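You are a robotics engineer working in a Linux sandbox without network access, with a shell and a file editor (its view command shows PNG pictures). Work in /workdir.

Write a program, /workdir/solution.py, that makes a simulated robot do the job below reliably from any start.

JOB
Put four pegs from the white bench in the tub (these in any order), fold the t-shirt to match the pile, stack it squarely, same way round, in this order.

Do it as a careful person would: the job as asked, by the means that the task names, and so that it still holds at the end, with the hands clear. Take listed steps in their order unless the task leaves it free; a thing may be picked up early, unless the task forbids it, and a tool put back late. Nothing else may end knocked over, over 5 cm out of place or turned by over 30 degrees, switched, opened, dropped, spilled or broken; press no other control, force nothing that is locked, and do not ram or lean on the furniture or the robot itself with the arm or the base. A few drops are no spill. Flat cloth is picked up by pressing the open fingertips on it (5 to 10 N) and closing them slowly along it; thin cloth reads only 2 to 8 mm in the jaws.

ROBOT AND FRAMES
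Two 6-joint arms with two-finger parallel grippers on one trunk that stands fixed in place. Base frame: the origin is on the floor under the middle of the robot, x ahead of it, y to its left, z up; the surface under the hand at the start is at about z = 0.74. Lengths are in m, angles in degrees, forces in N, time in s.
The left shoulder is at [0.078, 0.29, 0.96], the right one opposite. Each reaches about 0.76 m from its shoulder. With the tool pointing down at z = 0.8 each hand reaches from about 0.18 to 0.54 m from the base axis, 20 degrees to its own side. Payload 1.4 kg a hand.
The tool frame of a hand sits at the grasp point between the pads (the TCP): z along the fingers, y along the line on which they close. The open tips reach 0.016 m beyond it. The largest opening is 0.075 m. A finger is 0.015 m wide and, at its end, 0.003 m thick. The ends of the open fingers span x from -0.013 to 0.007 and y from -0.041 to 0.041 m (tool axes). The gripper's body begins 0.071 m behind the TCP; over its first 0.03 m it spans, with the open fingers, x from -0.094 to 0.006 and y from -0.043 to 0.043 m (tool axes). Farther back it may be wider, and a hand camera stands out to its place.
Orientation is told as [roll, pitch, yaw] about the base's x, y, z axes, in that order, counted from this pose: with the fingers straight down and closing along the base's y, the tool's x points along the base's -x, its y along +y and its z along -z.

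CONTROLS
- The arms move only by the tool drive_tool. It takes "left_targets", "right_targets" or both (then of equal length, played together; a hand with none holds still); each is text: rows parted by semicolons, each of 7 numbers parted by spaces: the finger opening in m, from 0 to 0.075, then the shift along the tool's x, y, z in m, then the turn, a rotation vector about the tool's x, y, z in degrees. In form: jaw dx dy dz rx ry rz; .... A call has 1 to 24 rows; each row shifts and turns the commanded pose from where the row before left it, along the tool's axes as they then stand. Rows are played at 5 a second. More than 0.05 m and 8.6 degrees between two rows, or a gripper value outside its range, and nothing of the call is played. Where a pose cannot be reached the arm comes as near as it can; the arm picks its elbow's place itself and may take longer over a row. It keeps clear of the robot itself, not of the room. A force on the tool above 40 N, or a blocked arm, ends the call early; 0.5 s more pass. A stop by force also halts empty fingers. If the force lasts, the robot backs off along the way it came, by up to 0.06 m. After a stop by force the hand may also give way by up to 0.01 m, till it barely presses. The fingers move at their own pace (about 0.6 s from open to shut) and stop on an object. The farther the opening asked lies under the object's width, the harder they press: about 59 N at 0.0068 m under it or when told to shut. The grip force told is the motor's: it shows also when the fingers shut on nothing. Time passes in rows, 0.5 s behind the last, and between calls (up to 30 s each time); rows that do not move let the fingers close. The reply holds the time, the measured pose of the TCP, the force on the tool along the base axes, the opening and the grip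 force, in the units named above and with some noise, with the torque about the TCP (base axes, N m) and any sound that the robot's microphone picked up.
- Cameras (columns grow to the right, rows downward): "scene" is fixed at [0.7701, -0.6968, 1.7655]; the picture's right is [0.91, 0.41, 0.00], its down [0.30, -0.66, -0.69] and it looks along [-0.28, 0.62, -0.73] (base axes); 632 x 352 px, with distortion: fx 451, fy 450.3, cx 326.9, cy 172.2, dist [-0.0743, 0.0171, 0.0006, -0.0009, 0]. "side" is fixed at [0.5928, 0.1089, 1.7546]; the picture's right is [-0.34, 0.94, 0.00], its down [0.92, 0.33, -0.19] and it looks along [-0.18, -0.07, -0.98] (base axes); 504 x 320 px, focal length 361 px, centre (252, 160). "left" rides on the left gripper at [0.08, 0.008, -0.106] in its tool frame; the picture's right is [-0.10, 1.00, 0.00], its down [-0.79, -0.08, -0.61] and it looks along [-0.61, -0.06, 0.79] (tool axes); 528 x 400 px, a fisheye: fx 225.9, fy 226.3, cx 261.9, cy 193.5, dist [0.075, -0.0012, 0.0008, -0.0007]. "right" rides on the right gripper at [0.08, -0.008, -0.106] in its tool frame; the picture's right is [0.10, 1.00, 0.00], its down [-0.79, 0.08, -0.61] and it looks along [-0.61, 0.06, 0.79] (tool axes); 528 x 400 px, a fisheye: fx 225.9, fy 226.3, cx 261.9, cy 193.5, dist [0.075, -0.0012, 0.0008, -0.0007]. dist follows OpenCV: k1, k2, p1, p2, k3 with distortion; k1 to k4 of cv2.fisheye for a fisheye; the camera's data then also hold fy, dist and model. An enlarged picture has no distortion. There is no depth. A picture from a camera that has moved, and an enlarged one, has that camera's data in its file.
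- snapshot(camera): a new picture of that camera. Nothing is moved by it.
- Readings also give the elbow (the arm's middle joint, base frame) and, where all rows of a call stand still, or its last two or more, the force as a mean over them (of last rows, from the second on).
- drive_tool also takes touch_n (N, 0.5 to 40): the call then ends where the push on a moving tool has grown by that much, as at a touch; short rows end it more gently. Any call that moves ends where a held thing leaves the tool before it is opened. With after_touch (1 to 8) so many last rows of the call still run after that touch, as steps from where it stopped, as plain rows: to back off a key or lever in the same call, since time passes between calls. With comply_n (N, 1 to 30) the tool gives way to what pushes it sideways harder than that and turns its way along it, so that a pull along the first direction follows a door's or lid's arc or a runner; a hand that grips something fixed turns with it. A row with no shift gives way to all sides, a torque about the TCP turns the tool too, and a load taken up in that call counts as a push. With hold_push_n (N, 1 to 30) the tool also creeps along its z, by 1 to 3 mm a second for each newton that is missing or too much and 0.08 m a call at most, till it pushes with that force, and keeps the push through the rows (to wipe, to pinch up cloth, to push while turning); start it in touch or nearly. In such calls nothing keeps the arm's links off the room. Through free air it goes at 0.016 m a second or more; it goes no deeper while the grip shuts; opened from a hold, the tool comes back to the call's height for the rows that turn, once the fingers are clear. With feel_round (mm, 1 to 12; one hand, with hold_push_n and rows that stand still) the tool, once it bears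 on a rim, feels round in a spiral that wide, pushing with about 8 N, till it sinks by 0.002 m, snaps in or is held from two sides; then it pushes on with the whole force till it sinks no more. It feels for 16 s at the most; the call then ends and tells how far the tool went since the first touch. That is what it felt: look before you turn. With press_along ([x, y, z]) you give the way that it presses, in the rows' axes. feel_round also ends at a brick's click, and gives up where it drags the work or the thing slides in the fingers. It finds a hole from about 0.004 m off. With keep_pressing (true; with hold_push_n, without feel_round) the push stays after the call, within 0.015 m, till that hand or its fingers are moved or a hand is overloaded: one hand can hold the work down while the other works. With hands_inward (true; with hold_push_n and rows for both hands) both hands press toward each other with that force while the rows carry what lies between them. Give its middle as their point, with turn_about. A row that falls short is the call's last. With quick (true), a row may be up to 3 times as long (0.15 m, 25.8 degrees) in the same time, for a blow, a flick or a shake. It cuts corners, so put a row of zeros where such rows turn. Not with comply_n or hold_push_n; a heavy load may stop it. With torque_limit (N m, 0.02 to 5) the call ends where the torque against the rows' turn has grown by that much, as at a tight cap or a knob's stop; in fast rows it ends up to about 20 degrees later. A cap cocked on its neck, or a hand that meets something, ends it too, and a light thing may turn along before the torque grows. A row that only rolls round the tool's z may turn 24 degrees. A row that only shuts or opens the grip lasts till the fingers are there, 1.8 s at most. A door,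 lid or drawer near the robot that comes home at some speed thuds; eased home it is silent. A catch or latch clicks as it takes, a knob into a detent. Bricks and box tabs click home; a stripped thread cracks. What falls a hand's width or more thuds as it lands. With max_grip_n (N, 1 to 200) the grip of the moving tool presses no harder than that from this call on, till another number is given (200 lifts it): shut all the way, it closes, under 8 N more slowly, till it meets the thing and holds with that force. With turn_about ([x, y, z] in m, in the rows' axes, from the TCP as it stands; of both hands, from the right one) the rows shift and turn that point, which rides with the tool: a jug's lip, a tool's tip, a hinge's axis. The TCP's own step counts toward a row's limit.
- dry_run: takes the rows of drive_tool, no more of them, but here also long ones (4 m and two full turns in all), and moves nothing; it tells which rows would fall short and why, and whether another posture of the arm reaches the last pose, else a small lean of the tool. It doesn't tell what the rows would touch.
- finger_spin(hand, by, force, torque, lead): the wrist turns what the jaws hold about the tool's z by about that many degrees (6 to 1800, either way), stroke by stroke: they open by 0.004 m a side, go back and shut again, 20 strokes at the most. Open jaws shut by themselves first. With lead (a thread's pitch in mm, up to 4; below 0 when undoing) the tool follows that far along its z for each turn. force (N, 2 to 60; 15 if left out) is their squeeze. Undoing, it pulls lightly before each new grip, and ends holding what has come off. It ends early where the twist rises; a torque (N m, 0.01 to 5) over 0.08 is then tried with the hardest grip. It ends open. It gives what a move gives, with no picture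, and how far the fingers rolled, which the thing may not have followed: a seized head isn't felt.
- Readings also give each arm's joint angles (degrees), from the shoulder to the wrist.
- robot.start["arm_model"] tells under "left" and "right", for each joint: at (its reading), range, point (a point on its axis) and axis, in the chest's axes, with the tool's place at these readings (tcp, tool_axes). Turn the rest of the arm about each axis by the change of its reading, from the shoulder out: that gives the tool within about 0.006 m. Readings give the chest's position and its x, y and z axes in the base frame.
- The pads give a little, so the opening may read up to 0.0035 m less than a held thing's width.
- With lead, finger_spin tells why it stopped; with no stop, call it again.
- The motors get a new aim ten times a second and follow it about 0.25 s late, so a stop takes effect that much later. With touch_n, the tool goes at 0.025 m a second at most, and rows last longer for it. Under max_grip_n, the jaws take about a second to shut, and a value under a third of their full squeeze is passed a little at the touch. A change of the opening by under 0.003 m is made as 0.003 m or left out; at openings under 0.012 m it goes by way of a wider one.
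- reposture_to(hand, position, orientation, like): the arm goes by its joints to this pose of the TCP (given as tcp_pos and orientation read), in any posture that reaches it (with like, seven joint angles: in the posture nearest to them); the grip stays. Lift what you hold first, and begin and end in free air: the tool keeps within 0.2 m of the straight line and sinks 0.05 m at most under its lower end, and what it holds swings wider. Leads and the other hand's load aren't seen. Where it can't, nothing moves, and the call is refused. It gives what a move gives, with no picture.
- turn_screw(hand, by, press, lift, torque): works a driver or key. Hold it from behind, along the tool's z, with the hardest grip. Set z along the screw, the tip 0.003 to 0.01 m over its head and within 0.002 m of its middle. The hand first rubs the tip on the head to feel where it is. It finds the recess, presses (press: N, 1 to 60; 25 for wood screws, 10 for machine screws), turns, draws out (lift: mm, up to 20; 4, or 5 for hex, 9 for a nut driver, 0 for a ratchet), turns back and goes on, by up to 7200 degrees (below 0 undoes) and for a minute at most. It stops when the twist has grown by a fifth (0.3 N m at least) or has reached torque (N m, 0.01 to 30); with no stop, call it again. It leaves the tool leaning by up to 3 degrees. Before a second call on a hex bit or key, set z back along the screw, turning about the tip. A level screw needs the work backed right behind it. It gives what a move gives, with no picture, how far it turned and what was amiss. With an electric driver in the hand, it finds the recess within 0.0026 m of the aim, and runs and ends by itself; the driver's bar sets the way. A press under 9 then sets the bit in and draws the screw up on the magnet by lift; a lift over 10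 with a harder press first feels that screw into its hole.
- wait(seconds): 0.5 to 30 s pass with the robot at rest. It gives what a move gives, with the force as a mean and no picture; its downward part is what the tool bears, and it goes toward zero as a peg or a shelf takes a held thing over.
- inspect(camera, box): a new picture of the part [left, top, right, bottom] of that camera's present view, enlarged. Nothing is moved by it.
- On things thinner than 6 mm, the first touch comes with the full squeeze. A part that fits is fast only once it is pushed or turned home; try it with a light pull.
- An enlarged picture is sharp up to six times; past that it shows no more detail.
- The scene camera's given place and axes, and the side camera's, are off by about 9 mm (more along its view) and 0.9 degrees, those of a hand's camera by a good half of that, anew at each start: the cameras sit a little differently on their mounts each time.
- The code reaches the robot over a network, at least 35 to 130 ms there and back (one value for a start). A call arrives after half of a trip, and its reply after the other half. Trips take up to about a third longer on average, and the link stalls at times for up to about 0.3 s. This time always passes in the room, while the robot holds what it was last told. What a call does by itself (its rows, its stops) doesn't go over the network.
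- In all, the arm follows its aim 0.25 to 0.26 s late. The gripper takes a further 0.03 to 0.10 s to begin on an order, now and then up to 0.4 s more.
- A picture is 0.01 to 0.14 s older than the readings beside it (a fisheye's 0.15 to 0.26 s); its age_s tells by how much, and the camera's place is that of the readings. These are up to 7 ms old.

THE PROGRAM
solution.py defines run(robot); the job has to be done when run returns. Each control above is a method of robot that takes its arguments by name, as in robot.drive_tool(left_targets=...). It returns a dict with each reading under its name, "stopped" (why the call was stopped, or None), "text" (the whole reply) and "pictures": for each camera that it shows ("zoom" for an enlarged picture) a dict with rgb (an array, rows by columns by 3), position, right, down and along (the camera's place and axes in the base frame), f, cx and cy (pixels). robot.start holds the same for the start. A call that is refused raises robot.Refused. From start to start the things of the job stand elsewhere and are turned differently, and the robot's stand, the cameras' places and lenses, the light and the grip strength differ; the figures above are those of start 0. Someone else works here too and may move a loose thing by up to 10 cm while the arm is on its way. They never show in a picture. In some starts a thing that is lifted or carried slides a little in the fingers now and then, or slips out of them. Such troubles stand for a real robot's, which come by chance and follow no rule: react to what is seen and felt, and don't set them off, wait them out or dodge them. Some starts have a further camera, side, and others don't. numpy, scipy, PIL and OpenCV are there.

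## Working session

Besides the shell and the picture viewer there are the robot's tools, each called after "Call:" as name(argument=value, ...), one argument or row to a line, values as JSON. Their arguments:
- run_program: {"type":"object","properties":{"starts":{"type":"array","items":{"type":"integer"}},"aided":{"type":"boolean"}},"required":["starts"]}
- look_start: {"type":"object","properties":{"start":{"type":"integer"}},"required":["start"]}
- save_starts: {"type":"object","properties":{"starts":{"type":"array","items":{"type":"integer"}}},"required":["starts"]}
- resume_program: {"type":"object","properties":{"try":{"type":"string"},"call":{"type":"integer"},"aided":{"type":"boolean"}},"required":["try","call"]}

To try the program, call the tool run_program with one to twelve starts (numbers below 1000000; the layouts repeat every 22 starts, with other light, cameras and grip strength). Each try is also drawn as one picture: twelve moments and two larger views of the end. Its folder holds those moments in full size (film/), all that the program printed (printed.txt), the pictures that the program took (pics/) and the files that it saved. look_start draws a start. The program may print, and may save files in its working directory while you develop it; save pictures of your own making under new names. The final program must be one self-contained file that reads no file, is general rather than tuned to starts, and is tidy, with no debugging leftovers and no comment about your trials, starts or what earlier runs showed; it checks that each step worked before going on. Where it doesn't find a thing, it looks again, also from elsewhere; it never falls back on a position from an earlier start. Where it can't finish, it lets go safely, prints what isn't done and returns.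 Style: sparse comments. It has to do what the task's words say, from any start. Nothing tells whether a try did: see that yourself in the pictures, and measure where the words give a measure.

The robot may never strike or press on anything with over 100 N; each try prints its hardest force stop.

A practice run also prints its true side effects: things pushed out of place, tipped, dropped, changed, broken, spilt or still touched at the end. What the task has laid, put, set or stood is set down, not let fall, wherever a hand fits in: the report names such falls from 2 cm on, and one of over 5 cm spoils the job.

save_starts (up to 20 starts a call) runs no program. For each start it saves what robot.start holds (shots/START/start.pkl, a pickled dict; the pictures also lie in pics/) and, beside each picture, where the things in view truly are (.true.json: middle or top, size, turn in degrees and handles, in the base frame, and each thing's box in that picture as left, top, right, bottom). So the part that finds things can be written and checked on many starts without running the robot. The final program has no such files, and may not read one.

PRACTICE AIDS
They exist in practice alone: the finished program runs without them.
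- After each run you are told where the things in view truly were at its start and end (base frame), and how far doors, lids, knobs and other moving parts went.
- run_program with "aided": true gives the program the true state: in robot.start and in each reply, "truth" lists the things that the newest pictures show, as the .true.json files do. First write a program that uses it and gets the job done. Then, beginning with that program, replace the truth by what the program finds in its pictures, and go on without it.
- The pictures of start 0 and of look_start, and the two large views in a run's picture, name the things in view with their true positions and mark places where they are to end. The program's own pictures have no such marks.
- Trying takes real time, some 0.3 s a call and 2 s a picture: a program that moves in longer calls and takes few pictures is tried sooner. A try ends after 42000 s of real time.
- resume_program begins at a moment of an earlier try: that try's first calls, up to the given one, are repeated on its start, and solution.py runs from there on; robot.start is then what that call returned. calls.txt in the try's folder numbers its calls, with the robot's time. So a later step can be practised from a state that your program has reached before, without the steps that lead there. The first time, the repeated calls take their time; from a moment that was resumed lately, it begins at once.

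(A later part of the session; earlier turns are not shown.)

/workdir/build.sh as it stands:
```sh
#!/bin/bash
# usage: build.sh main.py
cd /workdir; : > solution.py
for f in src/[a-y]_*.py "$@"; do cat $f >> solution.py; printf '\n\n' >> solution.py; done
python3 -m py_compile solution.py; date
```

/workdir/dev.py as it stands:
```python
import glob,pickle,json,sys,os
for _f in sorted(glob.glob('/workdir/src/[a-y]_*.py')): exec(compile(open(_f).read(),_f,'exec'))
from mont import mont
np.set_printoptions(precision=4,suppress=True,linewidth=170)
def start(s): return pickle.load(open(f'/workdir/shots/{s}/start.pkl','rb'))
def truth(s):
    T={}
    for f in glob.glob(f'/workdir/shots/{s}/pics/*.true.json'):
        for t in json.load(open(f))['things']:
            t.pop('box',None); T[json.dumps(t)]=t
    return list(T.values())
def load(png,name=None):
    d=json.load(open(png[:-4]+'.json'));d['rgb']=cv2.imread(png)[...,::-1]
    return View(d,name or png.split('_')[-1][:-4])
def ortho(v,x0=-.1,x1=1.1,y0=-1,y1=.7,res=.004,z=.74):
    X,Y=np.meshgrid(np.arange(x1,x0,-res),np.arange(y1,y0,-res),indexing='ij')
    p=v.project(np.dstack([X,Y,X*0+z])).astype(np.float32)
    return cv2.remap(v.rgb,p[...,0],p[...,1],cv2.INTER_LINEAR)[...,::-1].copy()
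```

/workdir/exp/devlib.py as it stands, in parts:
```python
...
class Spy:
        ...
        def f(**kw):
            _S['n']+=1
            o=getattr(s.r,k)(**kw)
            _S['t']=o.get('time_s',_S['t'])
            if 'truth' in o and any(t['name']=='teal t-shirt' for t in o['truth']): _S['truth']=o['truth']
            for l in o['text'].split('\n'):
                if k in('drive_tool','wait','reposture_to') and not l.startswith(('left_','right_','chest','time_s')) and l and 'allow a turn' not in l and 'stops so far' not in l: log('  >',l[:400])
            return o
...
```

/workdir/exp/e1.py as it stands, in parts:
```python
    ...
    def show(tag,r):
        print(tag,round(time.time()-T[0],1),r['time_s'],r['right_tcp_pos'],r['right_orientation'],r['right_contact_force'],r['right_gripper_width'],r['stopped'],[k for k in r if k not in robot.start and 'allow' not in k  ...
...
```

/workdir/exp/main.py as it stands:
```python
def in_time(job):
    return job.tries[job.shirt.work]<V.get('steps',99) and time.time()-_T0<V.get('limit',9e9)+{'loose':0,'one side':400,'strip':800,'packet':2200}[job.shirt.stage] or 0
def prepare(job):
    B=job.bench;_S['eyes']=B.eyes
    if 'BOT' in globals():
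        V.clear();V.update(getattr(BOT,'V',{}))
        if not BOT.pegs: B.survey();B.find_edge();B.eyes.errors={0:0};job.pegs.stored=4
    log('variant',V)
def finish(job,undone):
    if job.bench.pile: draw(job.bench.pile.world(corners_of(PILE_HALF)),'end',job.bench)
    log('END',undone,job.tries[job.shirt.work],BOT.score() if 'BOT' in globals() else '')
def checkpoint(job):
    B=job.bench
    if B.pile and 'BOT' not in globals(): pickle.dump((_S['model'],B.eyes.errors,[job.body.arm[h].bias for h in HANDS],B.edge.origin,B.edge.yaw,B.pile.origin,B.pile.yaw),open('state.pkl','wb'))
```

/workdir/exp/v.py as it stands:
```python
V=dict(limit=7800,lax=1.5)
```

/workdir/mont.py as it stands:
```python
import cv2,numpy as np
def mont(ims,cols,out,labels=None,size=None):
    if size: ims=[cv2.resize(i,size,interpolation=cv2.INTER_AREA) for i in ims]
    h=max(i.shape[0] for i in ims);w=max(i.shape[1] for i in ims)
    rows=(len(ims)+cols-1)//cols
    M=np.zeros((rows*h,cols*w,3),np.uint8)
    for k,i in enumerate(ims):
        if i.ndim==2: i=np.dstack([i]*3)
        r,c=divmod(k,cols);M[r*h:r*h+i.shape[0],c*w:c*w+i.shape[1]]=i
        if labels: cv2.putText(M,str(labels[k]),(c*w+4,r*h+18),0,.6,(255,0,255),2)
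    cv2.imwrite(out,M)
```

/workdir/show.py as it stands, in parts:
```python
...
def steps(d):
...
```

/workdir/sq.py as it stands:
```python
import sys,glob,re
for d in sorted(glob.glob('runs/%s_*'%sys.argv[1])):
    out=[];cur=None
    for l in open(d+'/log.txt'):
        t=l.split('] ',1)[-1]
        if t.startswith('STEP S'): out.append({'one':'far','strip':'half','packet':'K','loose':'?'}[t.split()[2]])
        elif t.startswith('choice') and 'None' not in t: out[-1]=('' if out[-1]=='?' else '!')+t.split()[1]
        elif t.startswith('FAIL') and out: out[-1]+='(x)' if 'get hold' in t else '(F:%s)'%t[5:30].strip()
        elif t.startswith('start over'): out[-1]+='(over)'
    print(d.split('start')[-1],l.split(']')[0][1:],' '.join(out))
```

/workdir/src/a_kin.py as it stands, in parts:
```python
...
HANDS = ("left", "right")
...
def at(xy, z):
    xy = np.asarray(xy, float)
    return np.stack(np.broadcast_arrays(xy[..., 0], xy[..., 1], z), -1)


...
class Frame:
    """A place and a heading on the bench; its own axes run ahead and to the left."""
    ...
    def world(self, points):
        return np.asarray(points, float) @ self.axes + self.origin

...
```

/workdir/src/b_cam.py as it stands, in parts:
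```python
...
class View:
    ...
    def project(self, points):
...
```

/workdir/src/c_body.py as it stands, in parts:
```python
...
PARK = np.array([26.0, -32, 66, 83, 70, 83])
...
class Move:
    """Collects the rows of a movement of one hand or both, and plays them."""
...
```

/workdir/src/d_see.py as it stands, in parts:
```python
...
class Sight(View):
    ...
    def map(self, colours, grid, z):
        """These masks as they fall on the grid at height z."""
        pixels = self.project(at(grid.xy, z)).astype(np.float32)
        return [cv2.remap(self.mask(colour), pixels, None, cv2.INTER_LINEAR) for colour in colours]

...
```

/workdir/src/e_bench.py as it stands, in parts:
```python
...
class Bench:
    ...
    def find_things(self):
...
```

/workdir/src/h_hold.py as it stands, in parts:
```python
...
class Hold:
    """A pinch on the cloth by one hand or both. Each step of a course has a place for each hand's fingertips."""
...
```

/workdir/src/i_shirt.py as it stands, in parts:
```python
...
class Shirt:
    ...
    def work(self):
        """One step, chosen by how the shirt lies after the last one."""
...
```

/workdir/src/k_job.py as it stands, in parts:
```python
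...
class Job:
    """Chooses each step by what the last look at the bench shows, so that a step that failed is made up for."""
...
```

```bash
cd /workdir; export OPENBLAS_NUM_THREADS=1; cat > tmp/st2.py <<'E'
exec(open('/workdir/show.py').read().split("if __name__")[0])
np.set_printoptions(precision=3,suppress=True,linewidth=200)
_S={};V={}
def _f(x):
    if isinstance(x,(float,np.floating)): return round(float(x),4)
    if isinstance(x,(list,tuple)): return [_f(y) for y in x]
    return x
def log(*a):
    if a[0] in('flaws','tows','tow','lies','tugs','start over'): print('   ',*map(_f,a))
def draw(*a): pass
def held(*a): pass
Move.attempt=lambda s,**k:True
Hold.gripping=lambda *a:True
for d in DIRS:
    class R: start=dict(pickle.load(open('runs/026_start123/rec.pkl','rb'))[0],pictures={})
    J=Job(R);B=J.bench;K=J.stack;print(d);k=0
    for h in HANDS: J.body.aim[h]=PARK
    for s in steps(d):
        if s['label'] not in('packet','lies'): continue
        Q=list(s['sights'][-2 if s['label']=='packet' else -1:]);B.look_down=lambda *a:Q.pop(0)
        if s['label']=='packet':
            B.sights=s['sights'][:-2];B.pile=Frame(*s['pile']);B.pile_covered=True;B.find_things();K.pulls=0;k=0;K.done=False
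        else:
            k+=1
            if k>2 or K.done or not K.emblem: continue
            K.packet=Frame(B.pile.origin,B.pile.yaw);K.pulls=k;K.misses=0
        try: K.work()
        except Failure as e: print('FAIL',e)
        print('-->',s['label'],K.neat,K.square,K.done,K.pulls)
E
(echo "import glob;DIRS=sorted(glob.glob('runs/027_*'))"; cat tmp/st2.py) | python3 - | cut -c1-230
```

```text
runs/027_start221
    flaws [0.118 0.116] [0.344 0.895 0.282 0.491 0.793] 0.0502
    tows [0.2, 0.3, 0.4, 0.5]
    tow 0.2602 [-0.092 -0.084] [[0.1055, 0.4925], [-0.1021, -0.0936]] -82.9321 -83.018
--> packet True False False 1
    lies 1 [ 0.002 -0.009] -0.9776 -2.6134 off 0.0109 [-0.115 -0.124] [0.126 0.118] pile moved [0. 0.] 0.0 rough 0.0584
--> lies True True True 1
runs/027_start224
    flaws [0.124 0.108] [0.324 0.061 0.345 0.507 0.103] 0.1682
    tows [0.3, 0.2, 0.4, 0.5]
    tow 0.5479 [-0.097 -0.074] [[-0.0357, 0.5168], [-0.1081, -0.083]] -93.5036 -93.9818
--> packet True False False 1
    lies 1 [ 0.006 -0.007] -6.1116 -7.2662 off 0.0205 [-0.123 -0.117] [0.118 0.115] pile moved [-0.003 -0.005] 0.391 rough 0.1119
    start over
--> lies False False False 0
    flaws [0.123 0.109] [0.218 0.244 0.452 0.475 0.616] 0.0522
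    tows [0.2, 0.3, 0.4, 0.5]
    tow 0.5733 [-0.084 -0.088] [[-0.0191, 0.517], [-0.0942, -0.0979]] -87.464 -87.8739
--> packet True False False 1
    lies 1 [ 0.005 -0.001] 0.0632 -2.6463 off 0.005 [-0.121 -0.112] [0.13 0.13] pile moved [0. 0.] 0.0 rough 0.0428
    tugs []
--> lies True True True 1
runs/027_start225
    flaws [0.123 0.108] [0.222 0.087 0.266 0.403 0.315] 0.1578
    tows [0.2, 0.3, 0.4, 0.5]
    tow 0.2716 [-0.094 -0.079] [[0.2639, 0.5521], [-0.1043, -0.088]] -71.4411 -72.0013
--> packet True False False 1
    lies 1 [ 0.002 -0.011] -6.0027 -7.2364 off 0.0239 [-0.127 -0.123] [0.122 0.112] pile moved [ 0.003 -0.001] -0.1721 rough 0.1877
    start over
--> lies False False False 0
runs/027_start227
    flaws [0.117 0.103] [0.406 0.369 0.137 0.284 0.427] 0.14
    tows [0.2, 0.3, 0.4, 0.5]
    tow 0.2375 [-0.079 -0.078] [[-0.0618, 0.5879], [-0.0889, -0.0876]] -108.4488 -108.6253
--> packet True False False 1
    lies 1 [ 0.003 -0.014] -5.2098 -6.5405 off 0.0247 [-0.117 -0.117] [0.119 0.106] pile moved [ 0.001 -0.   ] 0.026 rough 0.0564
    tugs [[0.0104, array([-0.079,  0.073]), 0.042, array([-0.021, -0.006])]]
    tow 0.0013 [-0.079  0.073] [[-0.0696, 0.0664], [-0.0907, 0.0619]] 5.2886 5.2801
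--> lies True False False 2
    lies 1 [-0.007 -0.008] 3.2972 3.0028 off 0.0152 [-0.129 -0.115] [0.116 0.113] pile moved [-0.001 -0.001] 0.1728 rough 0.053
--> lies True True True 2
runs/027_start229
runs/027_start232
    flaws [0.126 0.104] [0.548 0.304 0.131 0.19  0.086] 0.0989
    tows [0.7, 0.8, 0.6, 0.9]
    tow 1.1433 [-0.101 -0.071] [[-0.222, 0.4423], [-0.112, -0.0787]] -118.5251 -118.2097
--> packet True False False 1
    lies 1 [-0.005 -0.008] -6.0129 -5.1573 off 0.0212 [-0.134 -0.126] [0.129 0.102] pile moved [-0.    -0.005] -0.5136 rough 0.0401
    tugs []
--> lies True True True 1
runs/027_start233
    flaws [0.12 0.11] [0.088 0.273 0.314 0.393 0.1  ] 0.1045
    tows [0.6, 0.5, 0.7, 0.4]
    tow 0.5055 [-0.082 -0.084] [[-0.16, 0.5053], [-0.0913, -0.094]] -114.8387 -114.703
--> packet True False False 1
    lies 1 [ 0.007 -0.011] -2.6793 -2.6575 off 0.0168 [-0.118 -0.127] [0.131 0.108] pile moved [0. 0.] 0.0 rough 0.0415
    tugs [[0.0042, array([-0.084,  0.08 ]), 0.042, array([-0.019,  0.004])]]
    tow 0.0038 [-0.084  0.08 ] [[-0.0735, 0.0725], [-0.0918, 0.0778]] 2.6014 2.577
--> lies True False False 2
    lies 1 [ 0.007 -0.009] 0.225 1.7308 off 0.0094 [-0.119 -0.124] [0.133 0.105] pile moved [-0.    -0.001] -0.0598 rough 0.0388
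--> lies True True True 2
runs/027_start234
    flaws [0.116 0.11 ] [0.461 0.319 0.243 0.445 0.282] 0.0848
    tows [0.4, 0.3, 0.5, 0.2]
    tow 0.7859 [-0.091 -0.078] [[-0.1763, 0.6214], [-0.1021, -0.0868]] -108.2603 -109.1532
--> packet True False False 1
    lies 1 [ 0.01  -0.017] -7.4018 -9.107 off 0.0333 [-0.119 -0.131] [0.143 0.108] pile moved [ 0.005 -0.001] 0.0461 rough 0.0448
    tugs [[0.0092, array([-0.076,  0.078]), 0.042, array([-0.031,  0.   ])]]
    tow 0.015 [-0.076  0.078] [[-0.0554, 0.07], [-0.0865, 0.0744]] 6.5087 6.3495
--> lies True False False 2
    lies 1 [ 0.001 -0.011] -0.9287 -0.4023 off 0.0131 [-0.12  -0.127] [0.136 0.107] pile moved [ 0.005 -0.001] 0.0228 rough 0.0524
--> lies True True True 2
runs/027_start235
    flaws [0.119 0.102] [0.225 0.506 0.235 0.235 0.301] 0.0881
    tows [0.6, 0.7, 0.8, 0.5]
    tow 1.3306 [-0.088 -0.073] [[-0.2087, 0.4511], [-0.0985, -0.0823]] -110.388 -111.2169
--> packet True False False 1
    lies 2 [-0.05 -0.01] -58.1994 -58.058 off 0.195 [-0.187 -0.13 ] [0.164 0.13 ] pile moved [-0.017 -0.023] -1.4361 rough 0.0955
    start over
--> lies False False False 0
runs/027_start237
    flaws [0.124 0.101] [0.348 0.631 0.483 0.557 0.302] 0.0521
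    tows [0.2, 0.3, 0.4, 0.5]
    tow 0.2143 [-0.098 -0.071] [[0.1128, 0.56], [-0.1097, -0.0794]] -88.2571 -88.5656
--> packet True False False 1
    lies 1 [ 0.002 -0.021] -7.5021 -9.2662 off 0.0373 [-0.13  -0.126] [0.128 0.108] pile moved [ 0.001 -0.003] -0.1535 rough 0.0525
    tugs [[0.0163, array([-0.086,  0.075]), 0.042, array([-0.03, -0.01])]]
    tow 0.0008 [-0.086  0.075] [[-0.073, 0.064], [-0.1038, 0.0578]] 8.1017 8.1018
--> lies True False False 2
    lies 1 [-0.005 -0.017] 1.6715 2.2147 off 0.0204 [-0.127 -0.121] [0.12  0.106] pile moved [-0.002 -0.002] -0.0025 rough 0.0524
--> lies True True True 2
runs/027_start239
    flaws [0.118 0.107] [0.3   0.035 0.425 0.413 0.266] 0.0476
    tows [0.2, 0.3, 0.4, 0.5]
    tow 0.3321 [-0.091 -0.075] [[0.0358, 0.5103], [-0.1013, -0.084]] -87.2569 -87.4351
--> packet True False False 1
    lies 1 [ 0.007 -0.01 ] -2.2247 -3.3566 off 0.0148 [-0.118 -0.12 ] [0.128 0.107] pile moved [ 0.001 -0.   ] -0.1017 rough 0.0412
--> lies True True True 1
runs/027_start241
    flaws [0.114 0.106] [0.699 0.146 0.214 0.498 0.671] 0.0774
    tows [0.2, 0.3, 0.4, 0.5]
    tow 0.4369 [-0.084 -0.081] [[0.1674, 0.4549], [-0.0946, -0.0908]] -75.2397 -74.9982
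--> packet True False False 1
    lies 1 [-0.001 -0.004] -2.4849 -4.0635 off 0.0097 [-0.117 -0.112] [0.126 0.122] pile moved [-0.     0.003] 0.288 rough 0.0437
--> lies True True True 1
```

```bash
cd /workdir; ls shots | tr '\n' ' '; python3 - <<'E'
exec(open('/workdir/dev.py').read())
for s in sorted(map(int,os.listdir('shots'))):
    if s%22==3:
        print(s,[(t['name'],np.round(t.get('centre',t.get('top',[0])),3).tolist(),t.get('turn')) for t in truth(s)][:12])
        ims=[cv2.imread(p) for p in sorted(glob.glob(f'shots/{s}/pics/*.png'))]
        mont([cv2.resize(i,(632,400)) for i in ims],2,'v/a.png',None)
E
```

```text
0 1 10 100 100001 1001 11 12 12345 13 14 15 16 17 18 19 2 20 200003 2024 21 22 23 257 3 31337 333333 4 4000 4001 4002 4003 4004 4005 4006 4008 4009 4010 4011 4012 4013 4014 4015 4016 4017 4018 4019 4020 444445 5 500000 5003 54321 6 612345 7 777001 77777 8 850000 9 900001 9999 999999 3 [('peg', [0.561, 0.082, 0.748], None), ('peg tub', [0.774, -0.106, 0.744], None), ('peg', [0.483, 0.081, 0.748], None), ('peg', [0.381, 0.128, 0.748], None), ('peg', [0.675, 0.327, 0.748], None), ('teal t-shirt', [0.343, -0.147, 0.77], None), ('folded teal t-shirt', [0.095, -0.298, 0.771], None), ('folded teal t-shirt', [0.084, -0.305, 0.75], None)]
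12345 [('peg', [0.561, 0.082, 0.748], None), ('peg tub', [0.774, -0.106, 0.744], None), ('peg', [0.483, 0.081, 0.748], None), ('peg', [0.381, 0.128, 0.748], None), ('peg', [0.675, 0.328, 0.748], None), ('teal t-shirt', [0.343, -0.147, 0.77], None), ('folded teal t-shirt', [0.095, -0.298, 0.771], None), ('folded teal t-shirt', [0.084, -0.305, 0.75], None)]
54321 [('peg', [0.561, 0.082, 0.748], None), ('peg tub', [0.774, -0.106, 0.744], None), ('peg', [0.483, 0.081, 0.748], None), ('peg', [0.381, 0.128, 0.748], None), ('peg', [0.675, 0.327, 0.748], None), ('teal t-shirt', [0.343, -0.147, 0.77], None), ('folded teal t-shirt', [0.095, -0.298, 0.771], None), ('folded teal t-shirt', [0.084, -0.305, 0.75], None)]
900001 [('peg', [0.561, 0.082, 0.748], None), ('peg tub', [0.774, -0.106, 0.744], None), ('peg', [0.483, 0.081, 0.748], None), ('peg', [0.381, 0.128, 0.748], None), ('peg', [0.675, 0.327, 0.748], None), ('teal t-shirt', [0.343, -0.147, 0.77], None), ('folded teal t-shirt', [0.095, -0.298, 0.771], None), ('folded teal t-shirt', [0.084, -0.305, 0.75], None)]
```

View /workdir/v/a.png

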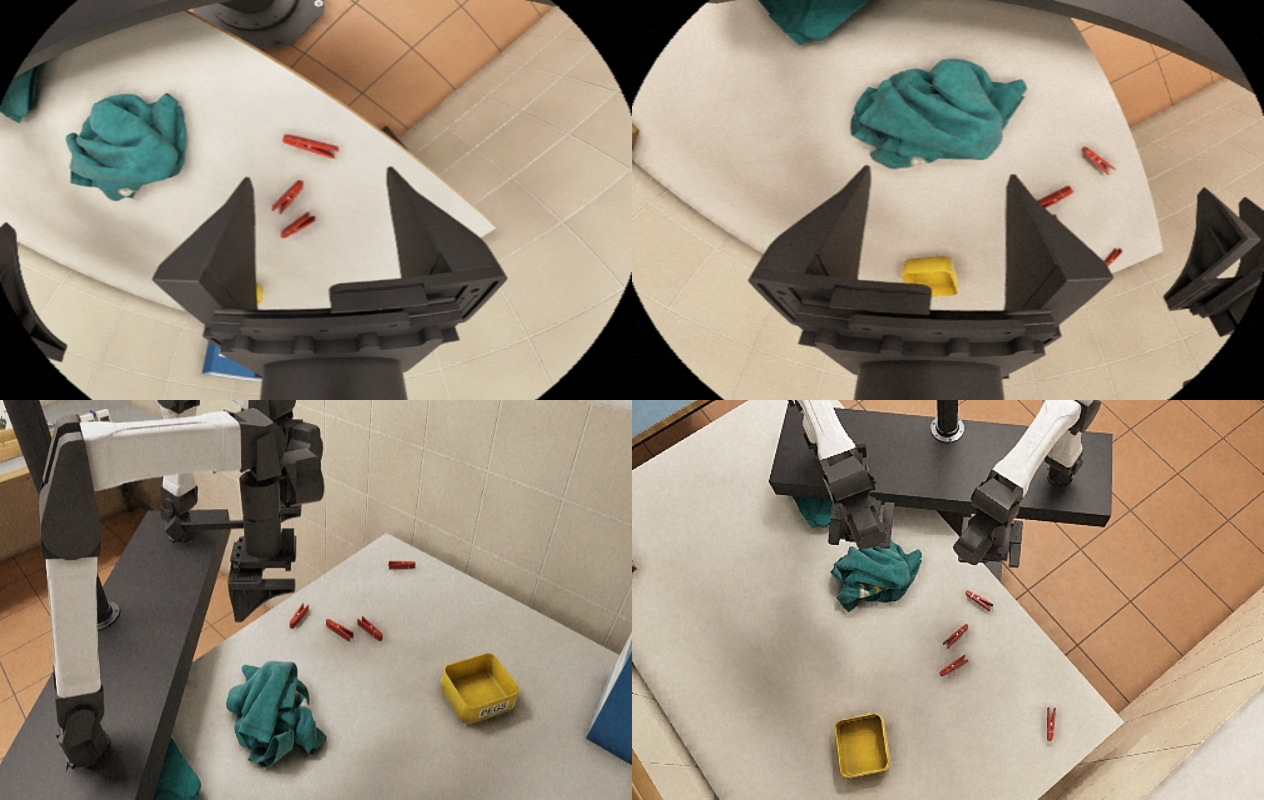

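```bash
cd /workdir; export OPENBLAS_NUM_THREADS=1; ./build.sh exp/devlib.py exp/main.py exp/v.py; cd sim; cat go.py | head -40; time timeout 560 python3 go.py 12 15 pegs=False "V=[dict(steps=14,lax=2)]" 2>&1 | tail; grep -h "STEP\|FAIL\|Error\|tow\|lies\|END" ../tmp/w/1[25]_*/log.txt | cut -c1-200 | tail -70
```

```text
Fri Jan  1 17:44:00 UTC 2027
# usage: go.py sid[:seed] ... [key=value]; runs solution.py on the stand-in, logs in tmp/w/<sid>_<seed>/
import shutil,time,traceback
from world import *
KW={a.split('=')[0]:eval(a.split('=',1)[1]) for a in sys.argv[1:] if '=' in a};SRC=open('/workdir/solution.py').read()
def one(a):
    sid,seed=(list(map(int,a.split(':')))+[0])[:2];d=f'/workdir/tmp/w/{sid}_{seed}';shutil.rmtree(d,ignore_errors=True);os.makedirs(d);os.chdir(d)
    kw=dict(KW);VV=kw.pop('V',[{}]);VV=dict(VV[seed%len(VV)]);kw.update(VV.pop('kw',{}));b=world(sid,seed,**kw);b.V=VV;b.depth=VV.get('depth');G={'BOT':b};exec(compile(SRC,'/workdir/solution.py','exec'),G);t0=Frame(b.tub.origin,b.tub.yaw);p0=b.pile.origin.copy();t=time.time()
    try: G['run'](b)
    except Exception: return a+' '+traceback.format_exc()[-700:]
    F=[l.split('FAIL')[1].strip()[:40] for l in open('log.txt') if 'FAIL' in l]
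    return f"{a} t={b.t:.0f}/{time.time()-t:.0f} pegs {sum((abs(b.tub.local(f.origin))<.05).all() for f in b.pegs)} tub {norm(b.tub.origin-t0.origin):.3f} {wrap(b.tub.yaw-t0.yaw):.0f} pile {norm(b.pile.origin-p0):.3f} {b.issues[:3]} {len(F)} {sorted(set(F))}"
if __name__=='__main__':
    from multiprocessing import Pool
    cv2.setNumThreads(0)
    for o in Pool(2).imap(one,[a for a in sys.argv[1:] if '=' not in a]): print(o,flush=True)
Not done: the t-shirt is not neatly folded; the t-shirt does not lie squarely on the pile. Last trouble: it did not come out right.
Not done: the t-shirt is not neatly folded; the t-shirt does not lie squarely on the pile. Last trouble: it did not come out right.
12 t=241/106 pegs 0 tub 0.000 0 pile 0.000 [] 0 []
15 t=245/98 pegs 0 tub 0.000 0 pile 0.000 [] 0 []
[5 2s 1] STEP Shirt.work loose
[17 20s 11] STEP Shirt.work loose
[28 37s 19] STEP Shirt.work loose
[39 54s 28] STEP Shirt.work loose
[49 72s 36] STEP Shirt.work loose
[60 89s 43] STEP Shirt.work loose
[72 106s 51] STEP Shirt.work loose
[83 123s 58] STEP Shirt.work loose
[93 139s 64] STEP Shirt.work loose
[104 157s 73] STEP Shirt.work loose
[115 174s 80] STEP Shirt.work loose
[126 190s 87] STEP Shirt.work loose
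[137 209s 93] STEP Shirt.work loose
[147 224s 100] STEP Shirt.work loose
[158 241s 106] END the t-shirt is not neatly folded; the t-shirt does not lie squarely on the pile 14 {'edges': [-0.119, 0.556, 0.187, -0.371], 'size': [0.299, 0.397], 'yaw': -3, 'fill': 0.24, 'neck':
[8 10s 2] FAIL the fingers did not get hold of the cloth
[16 17s 2] END {'edges': [-0.013, 0.613, 0.021, -0.557], 'size': [0.212, 0.242], 'yaw': -15, 'fill': 0.0, 'neck': [0.017, 0.651], 'up': True, 'z': [0.741, 0.782]}
[95 145s 44] END 12 packet True {'edges': [0.036, 0.069, -0.021, 0.031], 'size': [0.266, 0.275], 'yaw': -19, 'fill': 0.76, 'neck': [0.065, 0.015], 'up': True, 'z': [0.67, 0.826]}
[5 2s 1] STEP Shirt.work loose
[18 21s 13] STEP Shirt.work loose
[28 38s 20] STEP Shirt.work loose
[39 55s 27] STEP Shirt.work loose
[50 74s 34] STEP Shirt.work loose
[60 91s 41] STEP Shirt.work loose
[71 108s 47] STEP Shirt.work loose
[82 125s 53] STEP Shirt.work loose
[93 142s 60] STEP Shirt.work loose
[103 158s 66] STEP Shirt.work loose
[114 175s 72] STEP Shirt.work loose
[125 194s 78] STEP Shirt.work loose
[136 213s 85] STEP Shirt.work loose
[147 229s 92] STEP Shirt.work loose
[157 245s 98] END the t-shirt is not neatly folded; the t-shirt does not lie squarely on the pile 14 {'edges': [0.109, 0.706, 0.016, -0.538], 'size': [0.336, 0.378], 'yaw': -14, 'fill': 0.0, 'neck': [
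[98 154s 73] END 8 loose False {'edges': [0.192, 0.681, -0.025, -0.472], 'size': [0.398, 0.431], 'yaw': -7, 'fill': 0.04, 'neck': [0.144, 0.4], 'up': False, 'z': [0.741, 0.782]}
real	1m47.451s
user	3m16.278s
sys	0m0.868s
```

```bash
cd /workdir; grep -h "choice\|one side\|strip" tmp/w/12_0/log.txt tmp/w/15_0/log.txt | cut -c1-170; python3 sq.py 027
```

```text
[5 2s 1] choice any [[0.4991, -0.1244], [0.5588, -0.2893]] 2.3653
[17 20s 12] choice any [[0.3888, 0.204], [0.5464, 0.0275]] 2.3974
[28 37s 19] choice side [[0.3233, -0.1061], [0.6101, -0.0041]] None
[28 37s 19] choice side [[0.3264, -0.093], [0.6101, -0.0041]] 3.4264
[39 54s 28] choice any [[0.3777, 0.2041], [0.5779, 0.1468]] None
[39 54s 28] choice any [[0.5779, 0.1468], [0.3777, 0.2041]] 4.594
[49 72s 36] choice any [[0.5829, 0.1791], [0.6206, -0.027]] 2.6735
[60 89s 43] choice sleeves [[0.3701, 0.1932], [0.5964, -0.0476]] 2.1382
[72 106s 51] choice any [[0.4931, 0.0703], [0.4503, -0.1607]] 1.7798
[83 123s 58] choice any [[0.3839, 0.173], [0.6086, 0.1487]] None
[83 123s 58] choice any [[0.6086, 0.1487], [0.3839, 0.173]] 4.8799
[93 139s 64] choice any [[0.3732, 0.1857], [0.6259, -0.0495]] 2.32
[104 157s 73] choice any [[0.345, 0.2028], [0.5453, -0.0307]] 2.2065
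[115 174s 80] choice any [[0.5975, 0.1291], [0.4683, -0.1718]] 2.1164
[126 190s 87] choice hem [[0.3244, 0.1948], [0.5838, 0.1321]] None
[126 190s 87] choice hem [[0.5838, 0.1321], [0.3244, 0.1948]] 4.807
[137 209s 93] choice sleeves [[0.3836, 0.184], [0.5579, -0.1314]] 1.6649
[147 224s 100] choice any [[0.3282, 0.1932], [0.5194, 0.0641]] 2.3628
[5 2s 1] choice any [[0.5678, -0.0809], [0.4761, -0.1677]] 2.9497
[18 21s 13] choice any [[0.5484, 0.0258], [0.3119, -0.1052]] 2.4548
[28 38s 20] choice sleeves [[0.5857, 0.2058], [0.5239, -0.1129]] 1.8042
[39 55s 27] choice sleeves [[0.5786, -0.1738], [0.3073, -0.1929]] None
[39 55s 27] choice sleeves [[0.3073, -0.1929], [0.5786, -0.1738]] 3.8839
[50 74s 34] choice side [[0.3194, -0.0883], [0.6247, -0.0427]] 4.1375
[60 91s 41] choice any [[0.603, -0.0394], [0.4571, -0.2001]] 2.7303
[71 108s 47] choice any [[0.657, 0.0612], [0.538, -0.1502]] 2.7078
[82 125s 53] choice any [[0.672, 0.0295], [0.3038, -0.0951]] 2.8181
[93 142s 60] choice any [[0.5773, -0.0931], [0.3251, -0.2106]] 2.6991
[103 158s 66] choice any [[0.6766, 0.0237], [0.5395, -0.1541]] None
[103 158s 66] choice any [[0.5936, 0.1757], [0.5395, -0.1541]] 1.804
[114 175s 72] choice any [[0.5679, -0.1216], [0.3033, -0.1891]] None
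[114 175s 72] choice any [[0.3033, -0.1891], [0.5679, -0.1216]] 4.5362
[125 194s 78] choice any [[0.3649, 0.202], [0.6651, 0.0139]] None
[125 194s 78] choice any [[0.6651, 0.0139], [0.3649, 0.202]] None
[125 194s 79] choice any [[0.3649, 0.202], [0.6223, 0.1423]] None
[125 194s 79] choice any [[0.6223, 0.1423], [0.3649, 0.202]] 6.3523
[136 213s 85] choice any [[0.6489, -0.0081], [0.3105, -0.087]] 2.7849
[147 229s 92] choice any [[0.5359, -0.0705], [0.322, -0.2068]] 2.4719
221 278 447s 6860 any any any sleeves hem side crease !crease !crease !crease far half K K K
224 385 647s 8534 any hem side crease far half(x) half K K(over) any sleeves(x) sleeves any any side crease far half K K K(x) K(x) K(x) K K(x) K
225 311 511s 7886 any sleeves sleeves hem side crease far half(x) half(x) half K K(over) any(x) any sleeves sleeves hem side
227 299 470s 7296 any any any any any hem side crease !crease !crease far half K K K
229 326 510s 7916 any any any hem side crease(x) crease !crease !crease !crease !crease !crease !crease !any any any sleeves(F:a movement was stopped (o) hem side(F:the tub has moved)
232 313 522s 7999 any any hem side crease far half K K(x) K(x) K(x) K(x) K(x) K(x) K(over) any any any any
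233 242 376s 5865 any hem side crease !crease !crease far half K K K
234 274 438s 6818 any sleeves any any sleeves hem side crease !crease far half K K K K
235 276 457s 7921 any sleeves sleeves hem side crease !crease far half K K(over) any any any any
237 217 345s 5617 any sleeves sleeves hem side crease far half K K K
239 233 349s 5321 any(x) any hem side crease !crease !crease far half K K(F:the tub has moved)
241 365 516s 8731 any any any any any any any any sleeves hem side crease !sleeves sleeves hem side crease !crease(x) !crease far half K K K K
```

```bash
cd /workdir; echo 'V=dict(steps=0)' > exp/v.py; ./build.sh exp/devlib.py exp/main.py exp/v.py
```

```text
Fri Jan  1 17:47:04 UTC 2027
```

Call:
run_program(
  starts=[241,43,21,35,235,239,229,25],
)

```text
start 241: the program ran to its end; ended at 150 s after 112 calls; force stops 0; side effects: none; picture: runs/028_start241/film.png
truly, at the start (base frame, m): peg middle [0.557, 0.308, 0.748], turned -175.0 degrees; peg tub top [0.771, 0.447, 0.744], turned -123.0 degrees; peg middle [0.257, 0.503, 0.748], turned 94.0 degrees; peg middle [0.478, 0.225, 0.748], turned 136.0 degrees; peg middle [0.456, 0.541, 0.748], turned 41.0 degrees; teal t-shirt middle [0.417, 0.088, 0.77], its own corners (two of the hem, then the upper outer ends) [[0.337, 0.097, 0.742], [0.409, 0.058, 0.745], [0.416, 0.001, 0.741], [0.35, 0.169, 0.741]], the middle of its top edge [0.518, 0.077, 0.749], 18% lying open
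truly, at the end (base frame, m): peg middle [0.753, 0.466, 0.752], turned 64.0 degrees; peg tub top [0.767, 0.461, 0.744], turned -120.0 degrees; peg middle [0.783, 0.445, 0.752], turned 63.0 degrees; peg middle [0.757, 0.463, 0.768], turned 62.0 degrees; peg middle [0.78, 0.449, 0.768], turned 60.0 degrees; teal t-shirt middle [0.417, 0.088, 0.77], its own corners (two of the hem, then the upper outer ends) [[0.337, 0.097, 0.742], [0.409, 0.058, 0.745], [0.416, 0.001, 0.741], [0.35, 0.169, 0.741]], the middle of its top edge [0.518, 0.077, 0.749], 18% lying open
Not done: the t-shirt is not neatly folded; the t-shirt does not lie squarely on the pile. Last trouble: it did not come out right.

start 43: the program ran to its end; ended at 152 s after 116 calls; force stops 0; side effects: none; picture: runs/028_start43/film.png
truly, at the start (base frame, m): peg middle [0.557, 0.308, 0.748], turned -175.0 degrees; peg tub top [0.771, 0.447, 0.744], turned -123.0 degrees; peg middle [0.257, 0.503, 0.748], turned 94.0 degrees; peg middle [0.478, 0.225, 0.748], turned 136.0 degrees; peg middle [0.456, 0.541, 0.748], turned 41.0 degrees; teal t-shirt middle [0.417, 0.088, 0.77], its own corners (two of the hem, then the upper outer ends) [[0.337, 0.097, 0.742], [0.409, 0.058, 0.745], [0.416, 0.001, 0.741], [0.35, 0.169, 0.741]], the middle of its top edge [0.518, 0.077, 0.749], 18% lying open
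truly, at the end (base frame, m): peg middle [0.751, 0.455, 0.752], turned 63.0 degrees; peg tub top [0.765, 0.45, 0.744], turned -120.0 degrees; peg middle [0.773, 0.44, 0.752], turned 63.0 degrees; peg middle [0.752, 0.457, 0.768], turned -119.0 degrees; peg middle [0.796, 0.433, 0.751], turned -113.0 degrees; teal t-shirt middle [0.417, 0.088, 0.77], its own corners (two of the hem, then the upper outer ends) [[0.337, 0.097, 0.742], [0.409, 0.058, 0.745], [0.416, 0.001, 0.741], [0.35, 0.169, 0.741]], the middle of its top edge [0.518, 0.077, 0.749], 18% lying open
Not done: the t-shirt is not neatly folded; the t-shirt does not lie squarely on the pile. Last trouble: the tub has moved.

start 21: the program ran to its end; ended at 148 s after 114 calls; force stops 0; side effects: none; picture: runs/028_start21/film.png
truly, at the start (base frame, m): peg middle [0.557, 0.308, 0.748], turned -175.0 degrees; peg tub top [0.771, 0.447, 0.744], turned -123.0 degrees; peg middle [0.256, 0.503, 0.748], turned 94.0 degrees; peg middle [0.478, 0.226, 0.748], turned 136.0 degrees; peg middle [0.456, 0.541, 0.748], turned 41.0 degrees; teal t-shirt middle [0.416, 0.088, 0.77], its own corners (two of the hem, then the upper outer ends) [[0.337, 0.097, 0.742], [0.409, 0.058, 0.745], [0.416, 0.001, 0.741], [0.35, 0.169, 0.741]], the middle of its top edge [0.518, 0.077, 0.749], 18% lying open
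truly, at the end (base frame, m): peg middle [0.752, 0.462, 0.752], turned -116.0 degrees; peg tub top [0.765, 0.454, 0.744], turned -119.0 degrees; peg middle [0.776, 0.444, 0.752], turned 57.0 degrees; peg middle [0.749, 0.454, 0.768], turned 58.0 degrees; peg middle [0.776, 0.443, 0.768], turned 58.0 degrees; teal t-shirt middle [0.416, 0.088, 0.77], its own corners (two of the hem, then the upper outer ends) [[0.337, 0.097, 0.742], [0.409, 0.058, 0.745], [0.416, 0.001, 0.741], [0.35, 0.169, 0.741]], the middle of its top edge [0.518, 0.077, 0.749], 18% lying open
Not done: the t-shirt is not neatly folded; the t-shirt does not lie squarely on the pile. Last trouble: it did not come out right.

start 35: the program ran to its end; ended at 190 s after 146 calls; force stops 0; side effects: none; picture: runs/028_start35/film.png
truly, at the start (base frame, m): peg middle [0.217, -0.088, 0.748], turned -52.0 degrees; peg tub top [0.477, 0.257, 0.744], turned 16.0 degrees; peg middle [0.431, 0.082, 0.748], turned -149.0 degrees; peg middle [0.177, 0.208, 0.748], turned 81.0 degrees; peg middle [0.694, 0.365, 0.748], turned 64.0 degrees; teal t-shirt middle [0.424, -0.174, 0.77], its own corners (two of the hem, then the upper outer ends) [[0.347, -0.154, 0.742], [0.413, -0.203, 0.745], [0.412, -0.26, 0.741], [0.369, -0.085, 0.741]], the middle of its top edge [0.523, -0.2, 0.749], 18% lying open; tub middle [0.477, 0.257, 0.765], turned 16.0 degrees
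truly, at the end (base frame, m): peg middle [0.485, 0.246, 0.752], turned -157.0 degrees; peg tub top [0.478, 0.261, 0.744], turned 17.0 degrees; peg middle [0.477, 0.276, 0.752], turned -163.0 degrees; peg middle [0.477, 0.245, 0.768], turned 14.0 degrees; peg middle [0.474, 0.272, 0.768], turned 15.0 degrees; teal t-shirt middle [0.424, -0.174, 0.77], its own corners (two of the hem, then the upper outer ends) [[0.347, -0.154, 0.742], [0.413, -0.203, 0.745], [0.412, -0.26, 0.741], [0.369, -0.085, 0.741]], the middle of its top edge [0.523, -0.2, 0.749], 18% lying open
Not done: the t-shirt is not neatly folded; the t-shirt does not lie squarely on the pile. Last trouble: a movement was stopped (out of reach).

start 235: the program ran to its end; ended at 161 s after 120 calls; force stops 0; side effects: none; picture: runs/028_start235/film.png
truly, at the start (base frame, m): peg middle [0.565, 0.294, 0.748], turned 170.0 degrees; peg tub top [0.761, 0.068, 0.744], turned -17.0 degrees; peg middle [0.361, 0.047, 0.748], turned 40.0 degrees; peg middle [0.551, 0.066, 0.748], turned 102.0 degrees; peg middle [0.455, 0.336, 0.748], turned 171.0 degrees; teal t-shirt middle [0.501, -0.103, 0.77], its own corners (two of the hem, then the upper outer ends) [[0.428, -0.136, 0.742], [0.511, -0.132, 0.745], [0.546, -0.177, 0.741], [0.402, -0.069, 0.741]], the middle of its top edge [0.593, -0.059, 0.749], 18% lying open
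truly, at the end (base frame, m): peg middle [0.755, 0.092, 0.752], turned 164.0 degrees; peg tub top [0.752, 0.08, 0.744], turned -19.0 degrees; peg middle [0.742, 0.075, 0.752], turned 160.0 degrees; peg middle [0.763, 0.088, 0.768], turned 163.0 degrees; peg middle [0.738, 0.051, 0.751], turned 155.0 degrees; teal t-shirt middle [0.501, -0.103, 0.77], its own corners (two of the hem, then the upper outer ends) [[0.428, -0.136, 0.742], [0.511, -0.132, 0.745], [0.546, -0.177, 0.741], [0.402, -0.069, 0.741]], the middle of its top edge [0.593, -0.059, 0.749], 18% lying open
Not done: the t-shirt is not neatly folded; the t-shirt does not lie squarely on the pile. Last trouble: it did not come out right.

start 239: the program ran to its end; ended at 169 s after 132 calls; force stops 0; side effects: none; picture: runs/028_start239/film.png
truly, at the start (base frame, m): peg middle [0.611, 0.079, 0.748], turned -13.0 degrees; peg tub top [0.715, 0.204, 0.744], turned -143.0 degrees; peg middle [0.409, 0.047, 0.748], turned 100.0 degrees; peg middle [0.348, 0.377, 0.748], turned -35.0 degrees; peg middle [0.461, 0.39, 0.748], turned 56.0 degrees; teal t-shirt middle [0.431, -0.195, 0.77], its own corners (two of the hem, then the upper outer ends) [[0.352, -0.183, 0.742], [0.423, -0.225, 0.745], [0.429, -0.282, 0.741], [0.367, -0.113, 0.741]], the middle of its top edge [0.532, -0.209, 0.749], 18% lying open
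truly, at the end (base frame, m): peg middle [0.691, 0.224, 0.752], turned 22.0 degrees; peg tub top [0.702, 0.211, 0.744], turned -156.0 degrees; peg middle [0.703, 0.197, 0.752], turned 26.0 degrees; peg middle [0.692, 0.226, 0.768], turned 20.0 degrees; peg middle [0.711, 0.199, 0.768], turned -150.0 degrees; teal t-shirt middle [0.431, -0.195, 0.77], its own corners (two of the hem, then the upper outer ends) [[0.352, -0.183, 0.742], [0.423, -0.225, 0.745], [0.429, -0.282, 0.741], [0.367, -0.113, 0.741]], the middle of its top edge [0.532, -0.209, 0.749], 18% lying open
Not done: the t-shirt is not neatly folded; the t-shirt does not lie squarely on the pile. Last trouble: the tub has moved.

start 229: the program ran to its end; ended at 148 s after 111 calls; force stops 0; side effects: none; picture: runs/028_start229/film.png
truly, at the start (base frame, m): peg middle [0.319, 0.027, 0.748], turned -26.0 degrees; peg tub top [0.686, -0.059, 0.744], turned -85.0 degrees; peg middle [0.398, 0.214, 0.748], turned -154.0 degrees; peg middle [0.445, 0.13, 0.748], turned -151.0 degrees; peg middle [0.576, 0.186, 0.748], turned -78.0 degrees; teal t-shirt middle [0.46, -0.12, 0.77], its own corners (two of the hem, then the upper outer ends) [[0.383, -0.142, 0.742], [0.465, -0.15, 0.745], [0.493, -0.2, 0.741], [0.367, -0.071, 0.741]], the middle of its top edge [0.558, -0.091, 0.749], 17% lying open; tub middle [0.686, -0.059, 0.765], turned -85.0 degrees
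truly, at the end (base frame, m): peg middle [0.7, -0.058, 0.752], turned -81.0 degrees; peg tub top [0.693, -0.061, 0.744], turned -91.0 degrees; peg middle [0.669, -0.056, 0.752], turned -89.0 degrees; peg middle [0.704, -0.064, 0.768], turned 87.0 degrees; peg middle [0.671, -0.068, 0.768], turned 92.0 degrees; teal t-shirt middle [0.46, -0.12, 0.77], its own corners (two of the hem, then the upper outer ends) [[0.383, -0.142, 0.742], [0.465, -0.15, 0.745], [0.493, -0.2, 0.741], [0.367, -0.071, 0.741]], the middle of its top edge [0.558, -0.091, 0.749], 17% lying open
Not done: the t-shirt is not neatly folded; the t-shirt does not lie squarely on the pile. Last trouble: it did not come out right.

start 25: the program ran to its end; ended at 167 s after 215 calls; force stops 0; side effects: none; picture: runs/028_start25/film.png
truly, at the start (base frame, m): peg middle [0.561, 0.082, 0.748], turned 129.0 degrees; peg tub top [0.774, -0.106, 0.744], turned 17.0 degrees; peg middle [0.483, 0.081, 0.748], turned -40.0 degrees; peg middle [0.381, 0.128, 0.748], turned 63.0 degrees; peg middle [0.675, 0.327, 0.748], turned 180.0 degrees; teal t-shirt middle [0.343, -0.147, 0.77], its own corners (two of the hem, then the upper outer ends) [[0.269, -0.118, 0.742], [0.329, -0.175, 0.745], [0.321, -0.231, 0.741], [0.299, -0.052, 0.741]], the middle of its top edge [0.439, -0.184, 0.749], 18% lying open; folded teal t-shirt middle [0.095, -0.298, 0.771], turned -140.0 degrees; folded teal t-shirt middle [0.084, -0.305, 0.75], turned -143.0 degrees
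truly, at the end (base frame, m): peg middle [0.561, 0.082, 0.748], turned 129.0 degrees; peg tub top [0.774, -0.106, 0.744], turned 17.0 degrees; peg middle [0.483, 0.081, 0.748], turned -40.0 degrees; peg middle [0.381, 0.128, 0.748], turned 63.0 degrees; peg middle [0.675, 0.327, 0.748], turned 180.0 degrees; teal t-shirt middle [0.343, -0.147, 0.77], its own corners (two of the hem, then the upper outer ends) [[0.269, -0.118, 0.742], [0.329, -0.175, 0.745], [0.321, -0.231, 0.741], [0.299, -0.052, 0.741]], the middle of its top edge [0.439, -0.184, 0.749], 18% lying open
Not done: only 0 pegs are known to be in the tub; the t-shirt is not neatly folded; the t-shirt does not lie squarely on the pile. Last trouble: the tub cannot be reached.
```

```bash
cd /workdir; export OPENBLAS_NUM_THREADS=1; ls runs/027_start239 runs/027_start239/film; python3 - <<'E'
exec(open('/workdir/show.py').read().split("if __name__")[0])
ims=[];L=[];R=.0009
for n in (221,227,233,234,237,239,241,232):
    s=[s for s in steps('runs/027_start%d'%n) if s['label']=='lies']
    s=s[0] if n==232 else s[-1];v=s['sights'][-1];f=Frame(*s['pile'])
    X,Y=np.meshgrid(np.arange(.17,-.17,-R),np.arange(.16,-.16,-R),indexing='ij');p=v.project(at(f.world(np.dstack([X,Y])),.792)).astype(np.float32)
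    im=cv2.remap(v.rgb,p,None,cv2.INTER_CUBIC).astype(np.float32);im=cv2.GaussianBlur(im,(0,0),1);im=im+1.3*(im-cv2.GaussianBlur(im,(0,0),5));g=np.median(im[(abs(X)<.1)&(abs(Y)<.1)][:,1])
    ims.append(np.clip(im*165/g,0,255).astype(np.uint8)[...,::-1].copy());L.append(str(n))
mont(ims,4,'v/a.png',L)
E
```

```text
runs/027_start239:
calls.txt
film
film.png
log.txt
pics
printed.txt
rec.pkl
solution.py
state.pkl
steps00.pkl
steps01.pkl
steps02.pkl
steps03.pkl

runs/027_start239/film:
00_0s.png
01_34s.png
02_44s.png
03_79s.png
04_113s.png
05_137s.png
06_177s.png
07_203s.png
08_251s.png
09_314s.png
10_326s.png
11_349s.png
```

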